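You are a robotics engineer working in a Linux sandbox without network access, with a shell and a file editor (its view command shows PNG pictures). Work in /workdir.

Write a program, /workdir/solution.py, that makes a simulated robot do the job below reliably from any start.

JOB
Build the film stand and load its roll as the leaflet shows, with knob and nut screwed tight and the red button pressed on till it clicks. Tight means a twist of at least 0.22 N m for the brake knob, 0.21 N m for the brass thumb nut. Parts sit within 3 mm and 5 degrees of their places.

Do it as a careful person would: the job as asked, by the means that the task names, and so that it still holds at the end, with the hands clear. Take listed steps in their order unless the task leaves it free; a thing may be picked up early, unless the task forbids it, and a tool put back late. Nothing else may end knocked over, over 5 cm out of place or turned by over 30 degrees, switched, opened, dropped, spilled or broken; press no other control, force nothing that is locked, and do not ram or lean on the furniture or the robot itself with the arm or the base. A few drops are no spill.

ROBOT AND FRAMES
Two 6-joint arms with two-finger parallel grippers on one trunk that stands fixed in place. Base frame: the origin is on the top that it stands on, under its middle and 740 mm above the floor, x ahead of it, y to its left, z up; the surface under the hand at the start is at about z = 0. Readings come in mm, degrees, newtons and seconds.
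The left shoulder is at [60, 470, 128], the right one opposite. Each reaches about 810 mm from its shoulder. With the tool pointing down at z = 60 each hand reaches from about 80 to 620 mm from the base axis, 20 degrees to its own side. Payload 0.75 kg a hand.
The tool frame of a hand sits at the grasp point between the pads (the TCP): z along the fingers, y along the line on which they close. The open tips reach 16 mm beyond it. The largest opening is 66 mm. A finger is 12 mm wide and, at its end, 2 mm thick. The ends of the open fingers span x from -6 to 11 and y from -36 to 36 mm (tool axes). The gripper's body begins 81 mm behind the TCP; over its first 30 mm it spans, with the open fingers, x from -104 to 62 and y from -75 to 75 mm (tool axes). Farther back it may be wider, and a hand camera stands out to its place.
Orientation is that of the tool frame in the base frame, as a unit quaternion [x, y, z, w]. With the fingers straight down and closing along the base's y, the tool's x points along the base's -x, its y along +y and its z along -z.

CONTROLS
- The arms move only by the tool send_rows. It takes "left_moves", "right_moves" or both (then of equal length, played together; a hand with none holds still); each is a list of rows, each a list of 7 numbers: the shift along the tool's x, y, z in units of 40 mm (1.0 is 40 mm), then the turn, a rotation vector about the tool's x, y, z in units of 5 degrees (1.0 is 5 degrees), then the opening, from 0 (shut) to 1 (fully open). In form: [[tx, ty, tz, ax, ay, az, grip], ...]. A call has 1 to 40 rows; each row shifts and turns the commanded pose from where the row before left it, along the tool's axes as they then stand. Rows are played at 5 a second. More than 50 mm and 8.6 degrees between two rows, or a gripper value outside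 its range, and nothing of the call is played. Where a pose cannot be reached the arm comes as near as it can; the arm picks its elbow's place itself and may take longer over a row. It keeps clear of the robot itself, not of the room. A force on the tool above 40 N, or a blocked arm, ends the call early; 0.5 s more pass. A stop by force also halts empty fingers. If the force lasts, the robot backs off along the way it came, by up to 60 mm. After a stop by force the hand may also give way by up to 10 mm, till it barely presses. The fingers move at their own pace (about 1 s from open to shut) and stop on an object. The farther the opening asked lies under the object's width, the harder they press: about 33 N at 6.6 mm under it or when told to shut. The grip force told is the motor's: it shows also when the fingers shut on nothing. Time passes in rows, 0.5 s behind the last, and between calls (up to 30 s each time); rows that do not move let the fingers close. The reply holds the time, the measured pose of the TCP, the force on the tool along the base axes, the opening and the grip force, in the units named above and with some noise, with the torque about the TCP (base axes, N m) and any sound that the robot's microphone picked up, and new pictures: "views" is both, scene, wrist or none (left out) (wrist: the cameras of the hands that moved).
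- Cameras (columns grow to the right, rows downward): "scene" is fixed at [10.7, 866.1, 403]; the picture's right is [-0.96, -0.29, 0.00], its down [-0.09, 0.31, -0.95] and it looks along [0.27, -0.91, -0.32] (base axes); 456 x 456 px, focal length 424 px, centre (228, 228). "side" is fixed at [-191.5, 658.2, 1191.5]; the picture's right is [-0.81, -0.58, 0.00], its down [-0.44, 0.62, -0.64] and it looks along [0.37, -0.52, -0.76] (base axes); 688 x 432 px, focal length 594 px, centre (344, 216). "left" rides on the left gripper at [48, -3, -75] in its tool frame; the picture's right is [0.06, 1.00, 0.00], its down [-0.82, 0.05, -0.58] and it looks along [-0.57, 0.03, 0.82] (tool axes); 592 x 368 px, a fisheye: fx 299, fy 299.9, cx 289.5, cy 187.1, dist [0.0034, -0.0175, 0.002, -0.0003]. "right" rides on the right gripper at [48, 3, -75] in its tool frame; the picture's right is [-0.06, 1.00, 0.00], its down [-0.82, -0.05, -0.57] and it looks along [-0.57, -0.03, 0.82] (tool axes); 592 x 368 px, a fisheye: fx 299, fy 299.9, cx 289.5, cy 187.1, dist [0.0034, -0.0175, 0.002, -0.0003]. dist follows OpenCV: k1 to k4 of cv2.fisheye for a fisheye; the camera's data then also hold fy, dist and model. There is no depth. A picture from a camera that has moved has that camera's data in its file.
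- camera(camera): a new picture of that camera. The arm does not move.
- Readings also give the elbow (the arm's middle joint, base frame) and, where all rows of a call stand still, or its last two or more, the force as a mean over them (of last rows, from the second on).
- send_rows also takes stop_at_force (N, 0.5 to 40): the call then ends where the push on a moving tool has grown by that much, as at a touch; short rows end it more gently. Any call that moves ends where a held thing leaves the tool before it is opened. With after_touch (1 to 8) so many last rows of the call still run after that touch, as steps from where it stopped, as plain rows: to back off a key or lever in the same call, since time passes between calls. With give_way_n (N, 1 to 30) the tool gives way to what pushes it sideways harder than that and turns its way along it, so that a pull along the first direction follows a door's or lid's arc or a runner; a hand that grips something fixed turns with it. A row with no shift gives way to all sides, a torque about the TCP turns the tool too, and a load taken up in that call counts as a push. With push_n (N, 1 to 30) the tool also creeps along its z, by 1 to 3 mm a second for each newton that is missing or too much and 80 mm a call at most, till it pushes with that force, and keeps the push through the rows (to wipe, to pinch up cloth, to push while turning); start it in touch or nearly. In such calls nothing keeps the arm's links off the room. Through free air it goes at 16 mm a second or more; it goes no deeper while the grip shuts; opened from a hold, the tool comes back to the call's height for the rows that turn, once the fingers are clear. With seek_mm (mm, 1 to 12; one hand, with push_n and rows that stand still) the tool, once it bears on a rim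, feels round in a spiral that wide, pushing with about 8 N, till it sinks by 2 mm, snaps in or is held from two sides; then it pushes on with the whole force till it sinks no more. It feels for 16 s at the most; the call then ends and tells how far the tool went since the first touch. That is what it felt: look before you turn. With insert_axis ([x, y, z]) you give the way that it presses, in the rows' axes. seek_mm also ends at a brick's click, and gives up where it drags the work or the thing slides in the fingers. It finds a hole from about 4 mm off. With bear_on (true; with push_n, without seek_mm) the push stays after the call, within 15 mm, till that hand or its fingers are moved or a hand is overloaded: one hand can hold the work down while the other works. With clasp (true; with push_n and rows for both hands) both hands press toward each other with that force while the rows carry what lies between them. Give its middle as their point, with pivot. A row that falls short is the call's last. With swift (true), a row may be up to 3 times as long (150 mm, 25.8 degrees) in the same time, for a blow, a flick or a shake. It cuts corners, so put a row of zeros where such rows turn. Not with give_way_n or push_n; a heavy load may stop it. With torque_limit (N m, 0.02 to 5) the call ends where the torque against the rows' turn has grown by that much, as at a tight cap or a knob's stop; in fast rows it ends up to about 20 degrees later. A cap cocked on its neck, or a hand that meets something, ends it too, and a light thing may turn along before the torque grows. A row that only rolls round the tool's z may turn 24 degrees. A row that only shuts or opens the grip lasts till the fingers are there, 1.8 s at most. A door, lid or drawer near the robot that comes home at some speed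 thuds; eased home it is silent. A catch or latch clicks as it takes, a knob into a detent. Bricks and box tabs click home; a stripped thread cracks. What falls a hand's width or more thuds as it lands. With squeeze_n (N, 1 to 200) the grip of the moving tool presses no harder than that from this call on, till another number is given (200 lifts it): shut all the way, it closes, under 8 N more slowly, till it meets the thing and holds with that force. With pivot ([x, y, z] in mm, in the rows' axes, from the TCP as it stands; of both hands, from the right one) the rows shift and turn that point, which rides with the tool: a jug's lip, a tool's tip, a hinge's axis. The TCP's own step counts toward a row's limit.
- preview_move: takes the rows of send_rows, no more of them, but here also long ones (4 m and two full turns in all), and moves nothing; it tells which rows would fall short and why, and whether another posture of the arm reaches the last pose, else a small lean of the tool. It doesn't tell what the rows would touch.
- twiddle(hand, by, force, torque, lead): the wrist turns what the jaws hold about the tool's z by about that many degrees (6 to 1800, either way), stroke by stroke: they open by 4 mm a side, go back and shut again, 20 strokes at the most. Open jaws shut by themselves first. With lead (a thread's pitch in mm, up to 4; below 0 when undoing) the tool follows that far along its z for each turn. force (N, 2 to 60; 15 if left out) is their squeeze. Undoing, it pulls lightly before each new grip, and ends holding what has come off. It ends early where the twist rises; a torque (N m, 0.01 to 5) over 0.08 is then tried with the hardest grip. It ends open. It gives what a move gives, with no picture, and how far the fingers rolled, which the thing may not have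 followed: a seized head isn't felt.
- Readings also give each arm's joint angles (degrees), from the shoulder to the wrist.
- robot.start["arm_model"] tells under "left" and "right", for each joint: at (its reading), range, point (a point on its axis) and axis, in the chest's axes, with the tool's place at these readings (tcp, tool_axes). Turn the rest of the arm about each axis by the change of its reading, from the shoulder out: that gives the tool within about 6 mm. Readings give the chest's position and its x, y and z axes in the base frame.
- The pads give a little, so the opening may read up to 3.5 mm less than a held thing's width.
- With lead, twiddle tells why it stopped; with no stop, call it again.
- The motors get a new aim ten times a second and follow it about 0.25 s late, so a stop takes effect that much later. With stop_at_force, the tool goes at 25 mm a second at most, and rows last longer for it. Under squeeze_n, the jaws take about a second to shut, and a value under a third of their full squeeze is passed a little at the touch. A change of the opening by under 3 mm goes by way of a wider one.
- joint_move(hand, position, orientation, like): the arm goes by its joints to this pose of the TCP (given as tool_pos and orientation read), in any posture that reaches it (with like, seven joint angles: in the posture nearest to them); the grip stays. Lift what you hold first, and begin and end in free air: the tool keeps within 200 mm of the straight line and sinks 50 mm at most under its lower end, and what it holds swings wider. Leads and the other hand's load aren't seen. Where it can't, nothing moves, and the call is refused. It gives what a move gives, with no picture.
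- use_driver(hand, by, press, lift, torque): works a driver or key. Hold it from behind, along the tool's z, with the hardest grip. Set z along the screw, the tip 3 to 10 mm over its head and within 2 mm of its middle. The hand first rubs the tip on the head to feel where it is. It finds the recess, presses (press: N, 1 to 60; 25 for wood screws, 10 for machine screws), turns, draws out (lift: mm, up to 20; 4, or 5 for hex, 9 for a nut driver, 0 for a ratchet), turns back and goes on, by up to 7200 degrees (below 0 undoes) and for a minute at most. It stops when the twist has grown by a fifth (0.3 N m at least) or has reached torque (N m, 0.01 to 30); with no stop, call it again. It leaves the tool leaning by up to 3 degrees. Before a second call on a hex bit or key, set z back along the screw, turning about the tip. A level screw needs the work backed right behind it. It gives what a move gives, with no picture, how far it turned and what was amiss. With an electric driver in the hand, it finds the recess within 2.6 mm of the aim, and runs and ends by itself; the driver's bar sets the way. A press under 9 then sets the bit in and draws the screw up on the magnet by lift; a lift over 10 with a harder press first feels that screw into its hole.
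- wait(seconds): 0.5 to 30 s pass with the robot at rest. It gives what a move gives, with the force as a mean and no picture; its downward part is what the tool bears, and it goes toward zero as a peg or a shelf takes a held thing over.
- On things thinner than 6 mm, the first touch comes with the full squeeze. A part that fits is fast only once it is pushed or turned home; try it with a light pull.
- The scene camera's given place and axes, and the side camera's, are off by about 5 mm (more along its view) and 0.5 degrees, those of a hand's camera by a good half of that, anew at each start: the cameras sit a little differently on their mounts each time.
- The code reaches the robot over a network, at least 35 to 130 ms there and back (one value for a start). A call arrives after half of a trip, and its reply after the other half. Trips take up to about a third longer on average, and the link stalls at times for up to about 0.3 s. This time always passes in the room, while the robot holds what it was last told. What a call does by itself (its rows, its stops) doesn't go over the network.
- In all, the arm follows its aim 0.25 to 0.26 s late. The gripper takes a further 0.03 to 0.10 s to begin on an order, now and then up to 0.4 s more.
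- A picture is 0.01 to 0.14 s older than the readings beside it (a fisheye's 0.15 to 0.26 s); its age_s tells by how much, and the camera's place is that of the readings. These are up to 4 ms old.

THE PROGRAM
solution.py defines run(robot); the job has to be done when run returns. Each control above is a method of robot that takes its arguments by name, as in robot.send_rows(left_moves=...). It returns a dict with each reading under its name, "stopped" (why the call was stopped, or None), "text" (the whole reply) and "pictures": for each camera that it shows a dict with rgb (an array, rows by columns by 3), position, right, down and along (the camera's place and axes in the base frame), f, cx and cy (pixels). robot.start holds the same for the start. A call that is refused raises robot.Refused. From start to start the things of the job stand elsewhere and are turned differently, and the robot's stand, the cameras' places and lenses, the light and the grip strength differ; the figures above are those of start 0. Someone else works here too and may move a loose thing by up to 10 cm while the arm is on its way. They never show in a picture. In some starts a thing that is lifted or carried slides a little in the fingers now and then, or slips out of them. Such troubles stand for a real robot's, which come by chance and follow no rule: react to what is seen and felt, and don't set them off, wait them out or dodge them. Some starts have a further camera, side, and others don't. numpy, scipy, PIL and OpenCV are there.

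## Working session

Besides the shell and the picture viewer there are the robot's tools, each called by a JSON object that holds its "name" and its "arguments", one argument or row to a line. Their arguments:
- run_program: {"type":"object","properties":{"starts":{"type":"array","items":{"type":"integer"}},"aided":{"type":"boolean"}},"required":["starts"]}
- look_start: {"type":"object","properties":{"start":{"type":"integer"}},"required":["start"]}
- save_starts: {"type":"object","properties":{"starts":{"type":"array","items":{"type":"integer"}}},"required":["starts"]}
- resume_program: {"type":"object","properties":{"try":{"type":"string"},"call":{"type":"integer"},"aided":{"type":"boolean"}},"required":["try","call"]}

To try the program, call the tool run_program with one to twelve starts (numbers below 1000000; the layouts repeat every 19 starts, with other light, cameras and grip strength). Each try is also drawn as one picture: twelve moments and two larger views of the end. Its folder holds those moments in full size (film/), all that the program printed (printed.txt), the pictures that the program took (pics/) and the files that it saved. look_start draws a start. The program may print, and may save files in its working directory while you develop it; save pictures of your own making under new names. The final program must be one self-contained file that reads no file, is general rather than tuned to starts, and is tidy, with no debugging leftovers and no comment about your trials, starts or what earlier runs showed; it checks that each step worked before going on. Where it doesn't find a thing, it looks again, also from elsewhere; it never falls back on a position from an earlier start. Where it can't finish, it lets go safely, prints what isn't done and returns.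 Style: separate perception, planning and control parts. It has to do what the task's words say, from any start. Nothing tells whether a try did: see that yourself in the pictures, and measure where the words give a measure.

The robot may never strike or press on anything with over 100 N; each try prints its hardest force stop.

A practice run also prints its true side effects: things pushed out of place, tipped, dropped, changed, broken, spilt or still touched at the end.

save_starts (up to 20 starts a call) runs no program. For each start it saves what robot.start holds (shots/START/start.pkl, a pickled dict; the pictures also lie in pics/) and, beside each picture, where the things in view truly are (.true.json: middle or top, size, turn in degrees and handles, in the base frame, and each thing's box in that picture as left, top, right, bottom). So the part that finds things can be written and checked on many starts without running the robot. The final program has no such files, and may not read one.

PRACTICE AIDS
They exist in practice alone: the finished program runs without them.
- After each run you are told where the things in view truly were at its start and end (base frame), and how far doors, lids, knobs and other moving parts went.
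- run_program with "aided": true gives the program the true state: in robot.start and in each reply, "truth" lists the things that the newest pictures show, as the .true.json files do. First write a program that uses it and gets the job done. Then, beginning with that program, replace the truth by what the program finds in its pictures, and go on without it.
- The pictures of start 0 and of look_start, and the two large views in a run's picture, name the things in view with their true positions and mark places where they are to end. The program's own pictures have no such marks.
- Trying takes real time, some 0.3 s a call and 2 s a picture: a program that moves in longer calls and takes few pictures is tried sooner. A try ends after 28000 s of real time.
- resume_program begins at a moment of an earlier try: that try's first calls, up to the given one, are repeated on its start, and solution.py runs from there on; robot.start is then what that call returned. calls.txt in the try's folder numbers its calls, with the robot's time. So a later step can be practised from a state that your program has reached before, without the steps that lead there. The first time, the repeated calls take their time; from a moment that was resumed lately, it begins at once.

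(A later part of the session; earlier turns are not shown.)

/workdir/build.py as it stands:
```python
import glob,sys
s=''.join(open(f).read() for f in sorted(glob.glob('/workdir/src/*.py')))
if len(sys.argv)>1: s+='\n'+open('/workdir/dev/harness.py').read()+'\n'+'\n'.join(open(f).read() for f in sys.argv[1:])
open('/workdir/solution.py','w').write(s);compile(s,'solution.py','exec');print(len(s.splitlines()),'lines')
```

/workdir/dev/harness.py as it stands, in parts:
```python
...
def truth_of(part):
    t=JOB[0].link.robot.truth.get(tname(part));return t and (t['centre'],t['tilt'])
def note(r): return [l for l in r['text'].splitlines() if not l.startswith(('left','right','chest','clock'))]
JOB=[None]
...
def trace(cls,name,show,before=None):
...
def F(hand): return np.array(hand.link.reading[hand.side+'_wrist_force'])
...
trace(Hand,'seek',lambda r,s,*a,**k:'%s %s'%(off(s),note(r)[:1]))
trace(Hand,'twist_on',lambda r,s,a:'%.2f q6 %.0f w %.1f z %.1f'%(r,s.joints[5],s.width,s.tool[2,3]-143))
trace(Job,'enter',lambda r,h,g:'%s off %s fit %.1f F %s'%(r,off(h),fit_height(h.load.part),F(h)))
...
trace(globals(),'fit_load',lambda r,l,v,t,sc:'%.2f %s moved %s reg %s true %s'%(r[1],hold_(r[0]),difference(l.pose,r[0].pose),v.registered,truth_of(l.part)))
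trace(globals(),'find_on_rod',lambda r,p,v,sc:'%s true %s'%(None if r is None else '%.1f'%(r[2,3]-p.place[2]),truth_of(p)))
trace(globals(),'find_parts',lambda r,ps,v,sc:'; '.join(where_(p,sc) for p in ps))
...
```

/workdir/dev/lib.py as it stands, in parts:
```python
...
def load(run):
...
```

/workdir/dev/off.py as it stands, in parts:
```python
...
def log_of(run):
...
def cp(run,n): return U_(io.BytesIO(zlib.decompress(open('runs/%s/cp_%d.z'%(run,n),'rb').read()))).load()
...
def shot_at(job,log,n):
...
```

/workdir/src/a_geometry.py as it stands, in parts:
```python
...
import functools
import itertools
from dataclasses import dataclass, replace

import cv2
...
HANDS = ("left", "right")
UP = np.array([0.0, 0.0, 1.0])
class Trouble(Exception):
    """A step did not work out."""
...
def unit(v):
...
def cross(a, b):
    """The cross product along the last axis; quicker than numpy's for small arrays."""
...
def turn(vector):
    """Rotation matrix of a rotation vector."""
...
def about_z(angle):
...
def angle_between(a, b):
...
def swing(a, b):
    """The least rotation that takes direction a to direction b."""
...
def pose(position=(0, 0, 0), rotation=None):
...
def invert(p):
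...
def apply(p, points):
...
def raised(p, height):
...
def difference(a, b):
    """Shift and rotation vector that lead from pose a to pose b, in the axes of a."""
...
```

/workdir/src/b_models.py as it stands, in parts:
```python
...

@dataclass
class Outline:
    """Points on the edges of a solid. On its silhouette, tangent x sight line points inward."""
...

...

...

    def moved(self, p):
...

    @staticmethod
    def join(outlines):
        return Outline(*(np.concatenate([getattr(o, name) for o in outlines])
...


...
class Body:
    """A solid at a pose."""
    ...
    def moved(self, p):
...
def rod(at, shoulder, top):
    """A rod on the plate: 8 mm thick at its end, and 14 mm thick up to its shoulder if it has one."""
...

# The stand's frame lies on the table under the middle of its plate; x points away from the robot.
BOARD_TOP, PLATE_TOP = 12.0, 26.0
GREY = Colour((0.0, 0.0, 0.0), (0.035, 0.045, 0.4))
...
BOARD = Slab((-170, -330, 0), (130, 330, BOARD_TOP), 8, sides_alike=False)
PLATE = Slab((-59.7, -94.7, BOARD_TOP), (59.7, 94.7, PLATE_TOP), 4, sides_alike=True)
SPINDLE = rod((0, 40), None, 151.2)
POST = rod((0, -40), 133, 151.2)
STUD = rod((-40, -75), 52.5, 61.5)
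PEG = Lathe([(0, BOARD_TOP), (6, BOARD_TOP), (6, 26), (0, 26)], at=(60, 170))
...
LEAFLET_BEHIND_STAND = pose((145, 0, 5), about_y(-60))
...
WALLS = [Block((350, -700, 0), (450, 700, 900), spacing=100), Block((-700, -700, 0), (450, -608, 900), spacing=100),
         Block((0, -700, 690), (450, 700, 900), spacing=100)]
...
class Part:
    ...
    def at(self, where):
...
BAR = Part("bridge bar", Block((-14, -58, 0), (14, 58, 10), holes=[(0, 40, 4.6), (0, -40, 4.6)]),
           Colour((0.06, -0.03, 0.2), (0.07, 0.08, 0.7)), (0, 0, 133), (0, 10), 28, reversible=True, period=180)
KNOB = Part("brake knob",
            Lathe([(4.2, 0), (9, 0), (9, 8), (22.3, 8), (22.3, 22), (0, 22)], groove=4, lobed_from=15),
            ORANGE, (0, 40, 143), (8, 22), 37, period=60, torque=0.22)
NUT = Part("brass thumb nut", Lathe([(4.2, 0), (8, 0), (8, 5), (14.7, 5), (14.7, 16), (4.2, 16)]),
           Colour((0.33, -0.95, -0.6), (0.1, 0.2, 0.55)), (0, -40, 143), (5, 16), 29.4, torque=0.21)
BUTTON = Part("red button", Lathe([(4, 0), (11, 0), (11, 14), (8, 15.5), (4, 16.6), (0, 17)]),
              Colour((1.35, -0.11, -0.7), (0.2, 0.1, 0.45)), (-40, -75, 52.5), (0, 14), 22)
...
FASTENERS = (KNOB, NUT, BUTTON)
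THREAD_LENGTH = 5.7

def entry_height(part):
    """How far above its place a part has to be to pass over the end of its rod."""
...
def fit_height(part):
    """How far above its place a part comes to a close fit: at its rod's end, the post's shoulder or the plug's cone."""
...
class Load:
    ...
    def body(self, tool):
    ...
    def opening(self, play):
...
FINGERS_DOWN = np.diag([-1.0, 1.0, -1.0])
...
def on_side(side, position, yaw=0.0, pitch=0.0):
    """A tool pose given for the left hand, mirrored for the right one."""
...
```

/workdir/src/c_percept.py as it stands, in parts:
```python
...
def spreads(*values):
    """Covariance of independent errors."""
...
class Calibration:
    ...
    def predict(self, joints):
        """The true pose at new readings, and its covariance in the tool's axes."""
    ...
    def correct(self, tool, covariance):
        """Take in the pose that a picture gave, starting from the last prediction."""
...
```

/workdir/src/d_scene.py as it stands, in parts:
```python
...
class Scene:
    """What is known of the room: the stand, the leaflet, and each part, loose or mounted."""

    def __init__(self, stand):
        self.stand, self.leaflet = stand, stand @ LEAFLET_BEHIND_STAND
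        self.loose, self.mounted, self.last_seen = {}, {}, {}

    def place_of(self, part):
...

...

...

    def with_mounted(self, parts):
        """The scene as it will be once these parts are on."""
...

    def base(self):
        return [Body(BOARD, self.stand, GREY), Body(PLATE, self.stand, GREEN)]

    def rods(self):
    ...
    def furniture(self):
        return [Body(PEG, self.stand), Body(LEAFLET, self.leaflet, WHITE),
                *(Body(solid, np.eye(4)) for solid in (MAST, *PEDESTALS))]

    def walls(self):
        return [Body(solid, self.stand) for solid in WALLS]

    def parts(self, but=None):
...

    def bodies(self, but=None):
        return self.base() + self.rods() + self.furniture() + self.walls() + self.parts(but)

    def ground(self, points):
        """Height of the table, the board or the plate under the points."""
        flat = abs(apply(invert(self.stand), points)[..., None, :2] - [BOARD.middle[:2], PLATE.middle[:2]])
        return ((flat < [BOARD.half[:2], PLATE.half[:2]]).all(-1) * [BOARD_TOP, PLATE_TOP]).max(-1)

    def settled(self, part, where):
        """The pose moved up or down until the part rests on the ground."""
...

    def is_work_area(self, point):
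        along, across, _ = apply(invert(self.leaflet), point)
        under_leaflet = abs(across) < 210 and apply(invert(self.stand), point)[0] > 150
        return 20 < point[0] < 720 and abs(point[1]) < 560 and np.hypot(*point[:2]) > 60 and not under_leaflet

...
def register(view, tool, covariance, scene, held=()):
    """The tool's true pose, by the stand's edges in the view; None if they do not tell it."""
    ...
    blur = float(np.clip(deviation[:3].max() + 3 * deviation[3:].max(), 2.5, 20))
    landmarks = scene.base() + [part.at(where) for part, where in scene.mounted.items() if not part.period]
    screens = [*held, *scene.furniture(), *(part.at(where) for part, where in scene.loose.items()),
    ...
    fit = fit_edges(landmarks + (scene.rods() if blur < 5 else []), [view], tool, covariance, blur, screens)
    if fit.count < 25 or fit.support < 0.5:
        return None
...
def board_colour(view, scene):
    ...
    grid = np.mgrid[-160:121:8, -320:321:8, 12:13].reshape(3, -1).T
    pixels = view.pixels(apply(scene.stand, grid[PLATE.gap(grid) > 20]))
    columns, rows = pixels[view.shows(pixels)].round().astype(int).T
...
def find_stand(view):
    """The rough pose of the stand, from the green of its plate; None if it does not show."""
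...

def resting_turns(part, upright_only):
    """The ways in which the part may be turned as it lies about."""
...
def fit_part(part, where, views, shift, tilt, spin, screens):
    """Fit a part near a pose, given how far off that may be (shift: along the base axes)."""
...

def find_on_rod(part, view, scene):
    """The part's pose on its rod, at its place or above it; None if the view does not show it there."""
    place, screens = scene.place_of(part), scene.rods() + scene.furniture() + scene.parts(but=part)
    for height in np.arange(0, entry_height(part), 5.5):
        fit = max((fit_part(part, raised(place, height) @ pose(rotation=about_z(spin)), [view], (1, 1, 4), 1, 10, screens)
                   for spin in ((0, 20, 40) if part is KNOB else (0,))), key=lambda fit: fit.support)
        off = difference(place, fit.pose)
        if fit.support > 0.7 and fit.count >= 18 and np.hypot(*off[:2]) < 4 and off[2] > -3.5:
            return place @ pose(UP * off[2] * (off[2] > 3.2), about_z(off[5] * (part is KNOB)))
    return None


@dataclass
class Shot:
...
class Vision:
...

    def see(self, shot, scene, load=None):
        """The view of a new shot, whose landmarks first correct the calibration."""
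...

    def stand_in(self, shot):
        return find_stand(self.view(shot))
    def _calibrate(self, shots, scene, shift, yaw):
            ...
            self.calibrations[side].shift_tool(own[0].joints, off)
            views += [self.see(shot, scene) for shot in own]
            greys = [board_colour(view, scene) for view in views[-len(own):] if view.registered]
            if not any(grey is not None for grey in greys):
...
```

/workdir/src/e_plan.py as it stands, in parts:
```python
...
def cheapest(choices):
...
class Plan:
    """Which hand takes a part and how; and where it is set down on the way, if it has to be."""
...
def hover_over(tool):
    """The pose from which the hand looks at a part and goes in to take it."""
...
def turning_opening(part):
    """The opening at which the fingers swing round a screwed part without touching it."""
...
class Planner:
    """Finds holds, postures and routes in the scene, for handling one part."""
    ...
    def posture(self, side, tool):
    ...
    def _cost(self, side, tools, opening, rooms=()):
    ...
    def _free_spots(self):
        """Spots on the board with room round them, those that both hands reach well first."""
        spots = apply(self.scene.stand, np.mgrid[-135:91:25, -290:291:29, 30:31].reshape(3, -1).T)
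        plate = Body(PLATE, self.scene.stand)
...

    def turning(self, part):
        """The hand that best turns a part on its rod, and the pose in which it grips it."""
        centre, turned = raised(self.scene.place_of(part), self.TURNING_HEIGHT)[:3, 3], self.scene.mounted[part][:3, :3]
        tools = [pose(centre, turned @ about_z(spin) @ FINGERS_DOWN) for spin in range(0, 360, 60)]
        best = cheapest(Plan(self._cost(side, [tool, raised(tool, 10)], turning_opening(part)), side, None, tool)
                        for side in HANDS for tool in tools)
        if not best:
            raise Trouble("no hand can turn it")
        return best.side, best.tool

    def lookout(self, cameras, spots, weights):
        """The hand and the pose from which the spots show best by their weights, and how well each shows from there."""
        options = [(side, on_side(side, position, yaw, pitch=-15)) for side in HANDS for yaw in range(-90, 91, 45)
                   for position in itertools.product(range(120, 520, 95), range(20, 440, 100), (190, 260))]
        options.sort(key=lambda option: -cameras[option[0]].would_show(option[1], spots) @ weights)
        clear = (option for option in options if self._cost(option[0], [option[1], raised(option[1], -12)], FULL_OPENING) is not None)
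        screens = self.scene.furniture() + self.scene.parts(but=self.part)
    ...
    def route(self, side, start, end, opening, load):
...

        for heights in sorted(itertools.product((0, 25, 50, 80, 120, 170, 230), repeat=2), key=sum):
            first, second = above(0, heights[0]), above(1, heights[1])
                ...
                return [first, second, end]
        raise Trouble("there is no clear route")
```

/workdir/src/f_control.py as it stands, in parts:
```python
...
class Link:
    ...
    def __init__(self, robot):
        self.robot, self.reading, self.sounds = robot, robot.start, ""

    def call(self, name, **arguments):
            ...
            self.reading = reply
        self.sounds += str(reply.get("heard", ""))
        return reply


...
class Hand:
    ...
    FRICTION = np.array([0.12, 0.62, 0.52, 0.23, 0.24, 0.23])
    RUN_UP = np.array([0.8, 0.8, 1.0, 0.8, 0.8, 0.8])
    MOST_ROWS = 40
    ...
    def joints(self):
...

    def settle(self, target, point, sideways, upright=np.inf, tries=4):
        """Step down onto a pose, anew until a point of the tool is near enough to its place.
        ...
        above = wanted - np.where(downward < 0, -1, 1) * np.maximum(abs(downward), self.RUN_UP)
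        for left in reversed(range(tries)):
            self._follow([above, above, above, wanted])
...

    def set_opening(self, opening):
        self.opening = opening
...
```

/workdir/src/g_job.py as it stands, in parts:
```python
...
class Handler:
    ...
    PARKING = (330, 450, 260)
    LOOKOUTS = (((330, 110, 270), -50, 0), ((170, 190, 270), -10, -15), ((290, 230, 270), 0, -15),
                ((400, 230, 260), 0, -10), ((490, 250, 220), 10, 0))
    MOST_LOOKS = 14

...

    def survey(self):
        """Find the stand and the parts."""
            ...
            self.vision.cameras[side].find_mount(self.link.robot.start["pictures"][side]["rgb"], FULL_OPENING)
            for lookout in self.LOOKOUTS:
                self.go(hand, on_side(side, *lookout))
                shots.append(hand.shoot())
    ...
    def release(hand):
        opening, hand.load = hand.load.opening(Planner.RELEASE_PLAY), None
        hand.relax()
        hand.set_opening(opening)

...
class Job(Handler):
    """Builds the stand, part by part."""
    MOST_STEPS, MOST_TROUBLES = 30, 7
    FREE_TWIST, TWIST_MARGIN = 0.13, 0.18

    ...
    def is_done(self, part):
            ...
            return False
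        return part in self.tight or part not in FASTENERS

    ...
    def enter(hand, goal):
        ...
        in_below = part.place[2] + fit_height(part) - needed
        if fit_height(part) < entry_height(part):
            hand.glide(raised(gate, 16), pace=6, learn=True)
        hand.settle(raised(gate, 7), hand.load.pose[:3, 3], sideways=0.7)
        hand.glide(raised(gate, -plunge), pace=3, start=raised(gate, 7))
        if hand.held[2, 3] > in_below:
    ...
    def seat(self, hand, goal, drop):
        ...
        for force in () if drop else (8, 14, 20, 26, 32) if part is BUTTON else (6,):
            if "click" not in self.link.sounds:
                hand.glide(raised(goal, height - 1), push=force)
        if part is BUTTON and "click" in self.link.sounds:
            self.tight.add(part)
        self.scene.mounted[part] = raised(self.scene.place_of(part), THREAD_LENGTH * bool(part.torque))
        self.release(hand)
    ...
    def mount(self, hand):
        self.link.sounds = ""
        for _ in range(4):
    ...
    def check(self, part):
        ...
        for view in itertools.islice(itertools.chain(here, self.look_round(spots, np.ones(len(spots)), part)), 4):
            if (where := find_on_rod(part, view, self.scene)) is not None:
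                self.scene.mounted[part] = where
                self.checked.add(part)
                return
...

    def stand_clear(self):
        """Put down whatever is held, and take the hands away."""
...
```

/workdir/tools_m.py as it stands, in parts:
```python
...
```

```bash
cd /workdir && cp -r src bak/src_2 && cat > tmp/ed1.py <<'EOF'
def sub(f,a,b,n=1):
    s=open('src/'+f).read();assert s.count(a)>=1,(f,a);assert n==0 or s.count(a)==n,(f,a,s.count(a));open('src/'+f,'w').write(s.replace(a,b))
def cut(f,a,b,new):
    s=open('src/'+f).read();i=s.index(a);j=s.index(b,i) if b else len(s);open('src/'+f,'w').write(s[:i]+new+s[j:])
EOF
cat > tmp/p1.py <<'EOF'
exec(open('tmp/ed1.py').read())
f='b_models.py'
sub(f,'rod((0, -40), 133, 151.2)','rod((0, -40), 132, 151.2)')
sub(f,'(0, 0, 133), (0, 10)','(0, 0, 132), (0, 10)')
sub(f,'(0, 40, 143)','(0, 40, 142)');sub(f,'(0, -40, 143)','(0, -40, 142)');sub(f,'THREAD_LENGTH = 5.7','THREAD_LENGTH = 6.7')
sub(f,"# The stand's frame lies on the table under the middle of its plate; x points away from the robot.","# The stand's frame lies on the table under the middle of its plate; x points away from the robot.\n# The board's frame is the same, until the stand is pushed about on the board.")
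f='d_scene.py'
sub(f,'''    """What is known of the room: the stand, the leaflet, and each part, loose or mounted."""

    def __init__(self, stand):
        self.stand, self.leaflet = stand, stand @ LEAFLET_BEHIND_STAND
''','''    """What is known of the room: the board, the stand, the leaflet, and each part, loose or mounted."""

    def __init__(self, stand):
        self.board, self.stand, self.leaflet = stand, stand, stand @ LEAFLET_BEHIND_STAND
''')
sub(f,'''    def with_mounted(''','''    def move_stand(self, stand):
        self.mounted = {part: stand @ invert(self.stand) @ where for part, where in self.mounted.items()}
        self.stand = stand

    def with_mounted(''')
sub(f,'[Body(BOARD, self.stand, GREY),','[Body(BOARD, self.board, GREY),')
sub(f,'Body(PEG, self.stand)','Body(PEG, self.board)');sub(f,'[Body(solid, self.stand) for solid in WALLS]','[Body(solid, self.board) for solid in WALLS]')
cut(f,'''        flat = abs(apply(invert(self.stand)''','''    def settled''','''        over = [(abs(apply(invert(body.pose), points) - body.solid.middle) < body.solid.half)[..., :2].all(-1) for body in self.base()]
        return np.maximum(over[0] * BOARD_TOP, over[1] * PLATE_TOP)

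''')
sub(f,'apply(invert(self.stand), point)[0] > 150','apply(invert(self.board), point)[0] > 150')
sub(f,'''    def bodies(self, but=None):''','''    def landmarks(self):
        """The bodies whose places on the stand are well known, and the others, which may hide them."""
        steady = [part for part in self.mounted if not part.period and part not in FASTENERS]
        others = [part.at(where) for part, where in {**self.loose, **self.mounted}.items() if part not in steady]
        return [self.base()[1], *(part.at(self.mounted[part]) for part in steady)], others + self.furniture()

    def bodies(self, but=None):''')
cut(f,'''    landmarks = scene.base() + [part''','''    if fit.count < 25''','''    landmarks, screens = scene.landmarks()
    landmarks += scene.base()[:1] + (scene.rods() if blur < 5 else [])
    fit = fit_edges(landmarks, [view], tool, covariance, blur, [*held, *screens])
''')
sub(f,'apply(scene.stand, grid[PLATE','apply(scene.board, grid[PLATE')
sub(f,'''def resting_turns(''','''def find_pushed_stand(view, scene, held=()):
    """The stand's new pose, if the view shows it elsewhere than it was; else None."""
    landmarks, screens = scene.landmarks()

    def fit_from(start, shift, yaw, blur):
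        bodies = [body.moved(start @ invert(scene.stand)) for body in landmarks]
        return fit_edges(bodies, [view], start, spreads([shift, shift, 0.7], [0.2, 0.2, yaw]), blur, [*held, *screens])

    unmoved = fit_from(scene.stand, 0.7, 0.4, 2)
    if unmoved.count < 50 or unmoved.support > 0.6:
        return None
    starts = [start for start in (scene.stand, find_stand(view)) if start is not None]
    best = max((fit_from(start, 6, 5, 12) for start in starts), key=lambda fit: fit.support)
    if best.count < 50 or best.support < max(0.65, unmoved.support + 0.2):
        return None
    return pose(best.pose[:3, 3] * [1, 1, 0], swing(best.pose[:3, 2], UP) @ best.pose[:3, :3])


def resting_turns(''')
cut(f,'def find_on_rod','@dataclass\nclass Shot','''def find_on_rod(part, view, scene):
    """How the part is off its place on its rod, as a shift and a turn; None if the view does not show it there."""
    place, screens = scene.place_of(part), scene.rods() + scene.furniture() + scene.parts(but=part)
    for height in np.arange(0, entry_height(part), 5.5):
        fit = max((fit_part(part, raised(place, height) @ pose(rotation=about_z(spin)), [view], (1.5, 1.5, 4), 1, 10, screens)
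                   for spin in ((0, 20, 40) if part is KNOB else (0,))), key=lambda fit: fit.support)
        off = difference(place, fit.pose)
        if fit.support > 0.7 and fit.count >= 18 and np.hypot(*off[:2]) < 4.5 and off[2] > -3.5:
            return off
    return None


''')
cut(f,'    def see(self','    def stand_in','''    def _calibrated(self, shot, fit):
        """The view of a shot, once the calibration has taken in its fit."""
        if fit:
            self.calibrations[shot.side].correct(fit.pose, fit.covariance)
        view = self.view(shot)
        view.registered = fit is not None
        return view

    def see(self, shot, scene, load=None):
        """The view of a new shot. Its landmarks correct the calibration, and the scene if the stand has been pushed."""
        tool, covariance = self.calibrations[shot.side].predict(shot.joints)
        view, held = self.view(shot), [load.body(tool)] if load else []
        fit = register(view, tool, covariance, scene, held)
        fitted = self.cameras[shot.side].view(shot.rgb, fit.pose, shot.opening) if fit else view
        if (stand := find_pushed_stand(fitted, scene, held)) is not None:
            scene.move_stand(stand)
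            fit = register(view, tool, covariance, scene, held)
        return self._calibrated(shot, fit)

''')
sub(f,'''            views += [self.see(shot, scene) for shot in own]
''','''            for shot in own:
                tool, covariance = self.calibrations[side].predict(shot.joints)
                views.append(self._calibrated(shot, register(self.view(shot), tool, covariance, scene)))
''')
f='e_plan.py'
sub(f,'spots = apply(self.scene.stand, np.mgrid','spots = apply(self.scene.board, np.mgrid')
cut(f,'    def turning(self','    def lookout','''    def turning(self, part):
        """The hand that best turns a part on its rod, and the pose in which it grips it: leaning, if the arm is short."""
        centre, turned = raised(self.scene.place_of(part), self.TURNING_HEIGHT)[:3, 3], self.scene.mounted[part][:3, :3]
        plans = []
        for side, lean, spin in itertools.product(HANDS, range(7), range(0, 360, 60)):
            outward = unit((centre - self.calibrations[side].arm.shoulder) * [1, 1, 0])
            tool = pose(centre, turn(cross(outward, UP) * lean) @ turned @ about_z(spin) @ FINGERS_DOWN)
            top = self.posture(side, raised(tool, 20))
            if top is not None and top[2] > 24 and top[5] < -90:
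                cost = self._cost(side, [tool, raised(tool, 20)], turning_opening(part))
                plans.append(Plan(cost and cost + lean / 2, side, None, tool))
        if not (best := cheapest(plans)):
            raise Trouble("no hand can turn it")
        return best.side, best.tool

''')
cut(f,'        for heights in sorted(itertools.product((0, 25','        raise Trouble("there is no clear','''        pairs = sorted(itertools.product((0, 25, 50, 80, 120, 170, 230), repeat=2), key=sum)
        for room_to_spare, heights in itertools.product((7, 2, -3), pairs):
            first, second = above(0, heights[0]), above(1, heights[1])
            if first is not None and second is not None and is_clear(first, second, room_to_spare=room_to_spare, lowest=lowest):
                return [first, second, end]
''')
f='f_control.py'
sub(f,'robot, robot.start, ""','robot, robot.start, []')
sub(f,'''        self.sounds += str(reply.get("heard", ""))
        return reply
''','''        self.sounds += re.findall("click|snap|pop", str(reply.get("heard")))
        return reply

    @property
    def has_clicked(self):
        """Whether something has clicked home since the sounds were cleared, and has not popped off again."""
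        return bool(self.sounds) and self.sounds[-1] != "pop"
''')
sub('a_geometry.py','import itertools\n','import itertools\nimport re\n')
sub(f,'RUN_UP = np.array([0.8, 0.8','RUN_UP = np.array([0.5, 0.8')
cut(f,'    def settle(','        for left in','''    def settle(self, target, point, sideways, upright=np.inf, tries=4, hemmed_in=False):
        """Step down onto a pose, anew until a point of the tool is near enough to its place.

        Every joint takes a distinct step, in the way that it will go on turning, as only that lands alike each time.
        That swings the tool aside; where it is hemmed in, it goes straight up and down instead.
        """
        wanted = self.joints_for(target)
        downward = 2 * (self.joints_for(raised(target, -5)) - wanted)
        above = wanted - np.where(downward < 0, -1, 1) * np.maximum(abs(downward), 0 if hemmed_in else self.RUN_UP)
''')
sub(f,'''    def set_opening(''','''    def bear_down(self, force):
        self.glide(raised(self.tool, -1), push=force)

    def set_opening(''')
f='g_job.py'
sub(f,'''    LOOKOUTS = (((330, 110, 270), -50, 0), ((170, 190, 270), -10, -15), ((290, 230, 270), 0, -15),
                ((400, 230, 260), 0, -10), ((490, 250, 220), 10, 0))
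''','''    STAND_LOOKOUTS = (((330, 110, 270), -50, 0), ((250, 110, 280), -50, -10), ((400, 150, 250), -40, 10), ((300, 30, 280), -70, 0))
    LOOKOUTS = (((170, 190, 270), -10, -15), ((290, 230, 270), 0, -15), ((400, 230, 260), 0, -10), ((490, 250, 220), 10, 0))
''')
sub(f,'''    def survey(self):''','''    def _shot_of_stand(self, hand):
        for lookout in self.STAND_LOOKOUTS:
            self.go(hand, on_side(hand.side, *lookout))
            shot = hand.shoot()
            if self.vision.stand_in(shot) is not None:
                return shot
        raise Trouble("the stand is nowhere to be seen")

    def survey(self):''')
sub(f,'''            for lookout in self.LOOKOUTS:
''','''            shots.append(self._shot_of_stand(hand))
            for lookout in self.LOOKOUTS:
''')
sub(f,'''        opening, hand.load = hand.load.opening(Planner.RELEASE_PLAY), None
        hand.relax()
''','''        """Let go. The button is let go while the hand still bears on it, as easing off first can pull it up."""
        part, opening, hand.load = hand.load.part, hand.load.opening(Planner.RELEASE_PLAY), None
        if part is not BUTTON:
            hand.relax()
''')
sub(f,'FREE_TWIST, TWIST_MARGIN = 0.13, 0.18','FREE_TWIST, TWIST_MARGIN, BEARING = 0.14, 0.18, 9.0')
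sub(f,'''        return part in self.tight or part not in FASTENERS''','''        return self.link.has_clicked if part is BUTTON else part in self.tight or not part.torque''')
sub(f,'''        if fit_height(part) < entry_height(part):
            hand.glide(raised(gate, 16), pace=6, learn=True)
        hand.settle(raised(gate, 7), hand.load.pose[:3, 3], sideways=0.7)
''','''        hand.settle(raised(goal, entry_height(part) + 7), hand.load.pose[:3, 3], sideways=0.7)
        if fit_height(part) < entry_height(part):
            hand.glide(raised(gate, 17), pace=6, start=raised(goal, entry_height(part) + 7))
            hand.settle(raised(gate, 7), hand.load.pose[:3, 3], sideways=0.9, tries=3, hemmed_in=True)
''')
sub(f,'''            if "click" not in self.link.sounds:
                hand.glide(raised(goal, height - 1), push=force)
        if part is BUTTON and "click" in self.link.sounds:
            self.tight.add(part)
''','''            if not self.link.has_clicked:
                hand.glide(raised(goal, height - 1), push=force)
''')
sub(f,'self.link.sounds = ""','self.link.sounds.clear()')
sub(f,'''            if (where := find_on_rod(part, view, self.scene)) is not None:
                self.scene.mounted[part] = where
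''','''            if (off := find_on_rod(part, view, self.scene)) is not None:
                height, spin = off[2] if off[2] > self.SIGHT_ERROR else 0, off[5] if part is KNOB else 0
                self.scene.mounted[part] = self.scene.place_of(part) @ pose(UP * height, about_z(spin))
''')
sub(f,'MOST_STEPS, MOST_TROUBLES = 30, 7','MOST_STEPS, MOST_TROUBLES, MOST_STROKES = 30, 7, 12\n    SIGHT_ERROR = 3.0')
cut(f,'    @staticmethod\n    def regrip','    def stand_clear','''    def take_hold(self, hand, part, axis):
        """Turn the open hand back by whole lobes of the knob, see where the part is, and grip it there. Gives its height."""
        hand.roll(-KNOB.period * ((hand.joints[5] + 160) // KNOB.period), pace=24)
        off = find_on_rod(part, self.look(hand), self.scene)
        off = np.zeros(6) if off is None else off
        centre = apply(self.scene.place_of(part), (*off[:2], Planner.TURNING_HEIGHT))
        hand.settle(pose(centre, swing(hand.tool[:3, 2], axis) @ hand.tool[:3, :3]), (0, 0, 0), sideways=0.9, upright=2.5, tries=5)
        hand.set_opening(0)
        if hand.width < part.width - 4:
            raise Trouble("the fingers did not close on it")
        return off[2]

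    def stroke(self, hand, part, pace):
        """Turn on as far as the wrist goes: at one go while the part runs free, else in small steps. Tells whether it is tight.

        The hand bears down all the while, which keeps the stand from turning along.
        """
        hand.bear_down(self.BEARING)
        twists = [0.0, hand.twist_on(5)]
        while hand.joints[5] < 152 and hand.width > part.width - 4 and len(twists) < 30:
            if max(twists[-3:]) < self.FREE_TWIST and hand.roll(153 - hand.joints[5], pace, torque_limit=self.FREE_TWIST)["stopped"]:
                hand.bear_down(self.BEARING)
            twists.append(hand.twist_on(5))
            if np.mean(twists[-2:]) > part.torque + self.TWIST_MARGIN:
                return True
        return False

    def screw(self, part):
        """Run a part down its thread stroke by stroke, till the twist is well over its mark."""
        side, tool = self.planner().turning(part)
        hand = self.hands[side]
        self.checked.discard(part)
        hand.opening = turning_opening(part)
        self.go(hand, raised(tool, 10))
        for _ in range(self.MOST_STROKES):
            height = self.take_hold(hand, part, tool[:3, 2])
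            tight = self.stroke(hand, part, pace=16 if height > 2 else 9)
            hand.relax()
            hand.set_opening(turning_opening(part))
            hand.glide(raised(hand.tool, 10))
            if tight:
                return self.tight.add(part)
        raise Trouble("it does not get tight")

''')
EOF
python3 tmp/p1.py && python3 - <<'EOF'
import re
s=open('/workdir/dev/harness.py').read()
s=s.replace("""trace(globals(),'find_on_rod',lambda r,p,v,sc:'%s true %s'%(None if r is None else '%.1f'%(r[2,3]-p.place[2]),truth_of(p)))""","""trace(globals(),'find_on_rod',lambda r,p,v,sc:'%s reg %s true %s'%(None if r is None else r[[0,1,2,5]],v.registered,truth_of(p)))
trace(globals(),'find_pushed_stand',lambda r,v,sc,h:None if r is None else 'STAND MOVED %s'%difference(sc.board,r))
trace(Hand,'set_opening',lambda r,s,o:'w %.1f at %s'%(s.width,s.tool[:3,3]-JOB[0].scene.stand[:3,3]) if o==0 and s.tool[2,3]>150 else None)""")
s=s.replace("""'%.2f q6 %.0f w %.1f z %.1f'%(r,s.joints[5],s.width,s.tool[2,3]-143)""","""'%.2f q6 %.0f w %.1f at %s Fz %.0f'%(r,s.joints[5],s.width,s.tool[:3,3]-JOB[0].scene.stand[:3,3],F(s)[2])""")
s=s.replace("t and (t['centre'],t['tilt'])","t and (t['centre'],t['tilt'],t['yaw'])")
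open('/workdir/dev/harness.py','w').write(s)
EOF
cat > tmp/u5.py <<'EOF'
exec(open('dev/off.py').read())
run=sys.argv[1];log=log_of(run);cps=sorted(int(f.split('_')[-1][:-2]) for f in glob.glob(f'runs/{run}/cp_*.z'))
_f=fit_edges;rec=[]
def fit_edges(*a,**k):
    r=_f(*a,**k);rec.append('%.2f/%d'%(r.support,r.count));return r
for c,c2 in zip(cps,cps[1:]+[len(log)]):
    if c>int(sys.argv[2]): break
    job=cp(run,c);job.scene.board=job.scene.stand
    for n in range(c+1,c2+1):
        if n<len(log) and log[n][0]=='camera':
            shot=shot_at(job,log,n);rec.clear();b=job.scene.stand
            if shot.opening<58 and log[n][2].get(shot.side+'_finger_force',log[n-1][2][shot.side+'_finger_force'])>10: continue
            v=job.vision.see(shot,job.scene);tr=[t for t in log[n][2]['truth'] if t['name']=='film stand base']
            print(n,' '.join(rec),'MOVED %s'%difference(job.scene.board,job.scene.stand) if b is not job.scene.stand else '',(tr[0]['centre'],tr[0]['yaw']) if tr and len(rec)>2 else '',end='\n' if len(rec)>2 else ' | ')
EOF
python3 tmp/u5.py 019_start5 540 & python3 tmp/u5.py 019_start8 510 > tmp/o8; wait; echo; cat tmp/o8
```

```text
38 1.00/97 1.00/26   | 55 0.90/526 0.92/185   | 59 0.97/57 0.00/0   | 76 0.89/410 0.83/204   | 80 0.93/164 0.94/107   | 91 0.94/176 0.94/87   | 94 0.92/169 0.90/112   | 110 0.88/659 0.83/391   | 114 0.74/616 0.53/269 0.54/270  ([353.0, 0.0, 82.0], -90.0)
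134 0.80/226 0.91/94   | 137 0.89/10 0.00/0   | 155 0.86/208 0.81/89   | 159 1.00/40 0.00/0   | 216 0.92/192 0.89/69   | 219 0.89/388 0.89/261   | 231 0.84/410 0.90/197   | 235 0.88/391 0.87/265   | 253 0.87/265 0.95/86   | 256 0.82/263 0.81/180   | 273 0.83/314 0.85/206   | 276 0.85/417 0.87/239   | 362 0.78/355 0.91/221   | 366 0.62/271 0.79/155   | 377 0.68/338 0.80/186   | 380 0.61/282 0.84/161   | 399 0.68/380 0.78/207   | 402 0.65/296 0.82/155   | 517 0.28/328 0.02/208 0.04/235  ([373.0, -18.0, 82.0], -108.0)
520 0.39/459 0.03/233 0.19/265 0.60/310  ([373.0, -18.0, 82.0], -108.0)
523 0.38/456 0.04/234 0.29/267 0.61/306  ([373.0, -18.0, 82.0], -108.0)
526 0.38/459 0.04/246 0.28/269 0.64/302  ([373.0, -18.0, 82.0], -108.0)
531 0.43/305 0.10/140 0.10/142 0.80/153 0.86/288 MOVED [ 20.71 -17.9    0.     0.     0.   -17.9 ] ([373.0, -18.0, 82.0], -108.0)
535 0.73/319 0.65/196   | 539 0.28/489 0.02/326 0.29/237  ([373.0, -18.0, 82.0], -108.0)
542 0.44/309 0.07/144 0.08/149 0.79/154 0.88/282 MOVED [ 21.08 -17.8    0.    -0.    -0.   -17.97] ([373.0, -18.0, 82.0], -108.0)
545 0.81/414 0.80/251   | 
37 0.86/204 0.27/38   | 54 0.82/142 0.87/36   | 73 0.82/538 0.90/166   | 77 0.85/337 0.72/136   | 100 0.93/412 0.92/220   | 104 1.00/32 0.00/0   | 120 0.83/608 0.78/381   | 123 0.88/114 0.96/29   | 144 0.82/453 0.91/140   | 148 0.74/685 0.58/466 0.58/466  ([353.0, 0.0, 82.0], -90.0)
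165 0.96/192 0.90/87   | 169 0.88/301 0.82/193   | 193 0.94/180 0.84/49   | 197 0.82/650 0.80/411   | 201 0.83/620 0.83/411   | 205 1.00/30 0.00/0   | 225 0.86/243 0.86/148   | 229 1.00/55 0.00/0   | 232 0.86/143 0.82/106   | 251 0.86/400 0.89/209   | 254 0.87/425 0.88/244   | 346 0.85/345 0.80/227   | 349 1.00/53 0.00/0   | 369 0.83/180 0.87/32   | 373 0.90/287 0.83/156   | 468 0.48/386 0.80/236   | 471 0.58/293 0.37/137 0.86/92 0.86/92 0.83/273 MOVED [ 4.57 -1.53  0.   -0.    0.   -3.09] ([356.0, -3.0, 82.0], -93.0)
492 0.60/211 0.57/173 0.68/175  ([356.0, -3.0, 82.0], -93.0)
495 0.55/253 0.68/220   | 510 0.79/137 0.80/123   | 513 0.57/253 0.56/214 0.73/217 0.73/217  ([356.0, -3.0, 82.0], -93.0)
```

```bash
cd /workdir && sed -i 's/best.support < max(0.65, unmoved.support + 0.2)/best.support < max(0.57, unmoved.support + 0.2)/' src/d_scene.py && cat > tmp/u6.py <<'EOF'
exec(open('dev/off.py').read())
for run,n,P in (('019_start7',348,NUT),('019_start7',232,KNOB),('019_start8',369,NUT),('019_start8',251,KNOB),('019_start5',399,NUT)):
    job=cp(run,n);job.scene.board=job.scene.stand;t=time.time()
    side,tool=job.planner().turning(P);print(run,P.name,side,job.hands[side].joints_for(tool),angle_between(tool[:3,2],-UP),time.time()-t)
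job=cp('019_start6',166);job.scene.board=job.scene.stand;pl=job.planner(BAR);plan=pl.direct(job.scene.loose[BAR]);h=job.hands[plan.side];t=time.time()
print(job.planner().route(plan.side,h.joints,h.joints_for(hover_over(plan.tool)),66,None),time.time()-t)
EOF
python3 tmp/u6.py && python3 build.py dev/none.py
```

```text
019_start7 brass thumb nut right [  51.4    43.99   34.27   -1.57  100.79 -128.55] 2.9999999999999227 0.06613731384277344
019_start7 brake knob left [-52.38  43.42  35.2    1.13  98.86 -95.94] 0.9999999999999002 0.07523179054260254
019_start8 brass thumb nut right [  54.65   34.59   50.67    2.11   94.69 -123.82] 0.0 0.06687450408935547
019_start8 brake knob left [ -54.69   35.03   50.22   -2.73   95.25 -146.96] 0.0 0.0657343864440918
019_start5 brass thumb nut right [  55.19   34.54   50.7     2.48   94.25 -124.68] 0.0 0.06633234024047852
[array([-64.14,  26.09,  55.4 ,  -0.53,  74.66,  -3.59]), array([ -86.02,    7.49,   94.1 ,    8.81,   77.84, -116.83]), array([ -86.02,   12.31,  103.58,    9.62,   63.73, -119.25])] 0.7756099700927734
2246 lines
```

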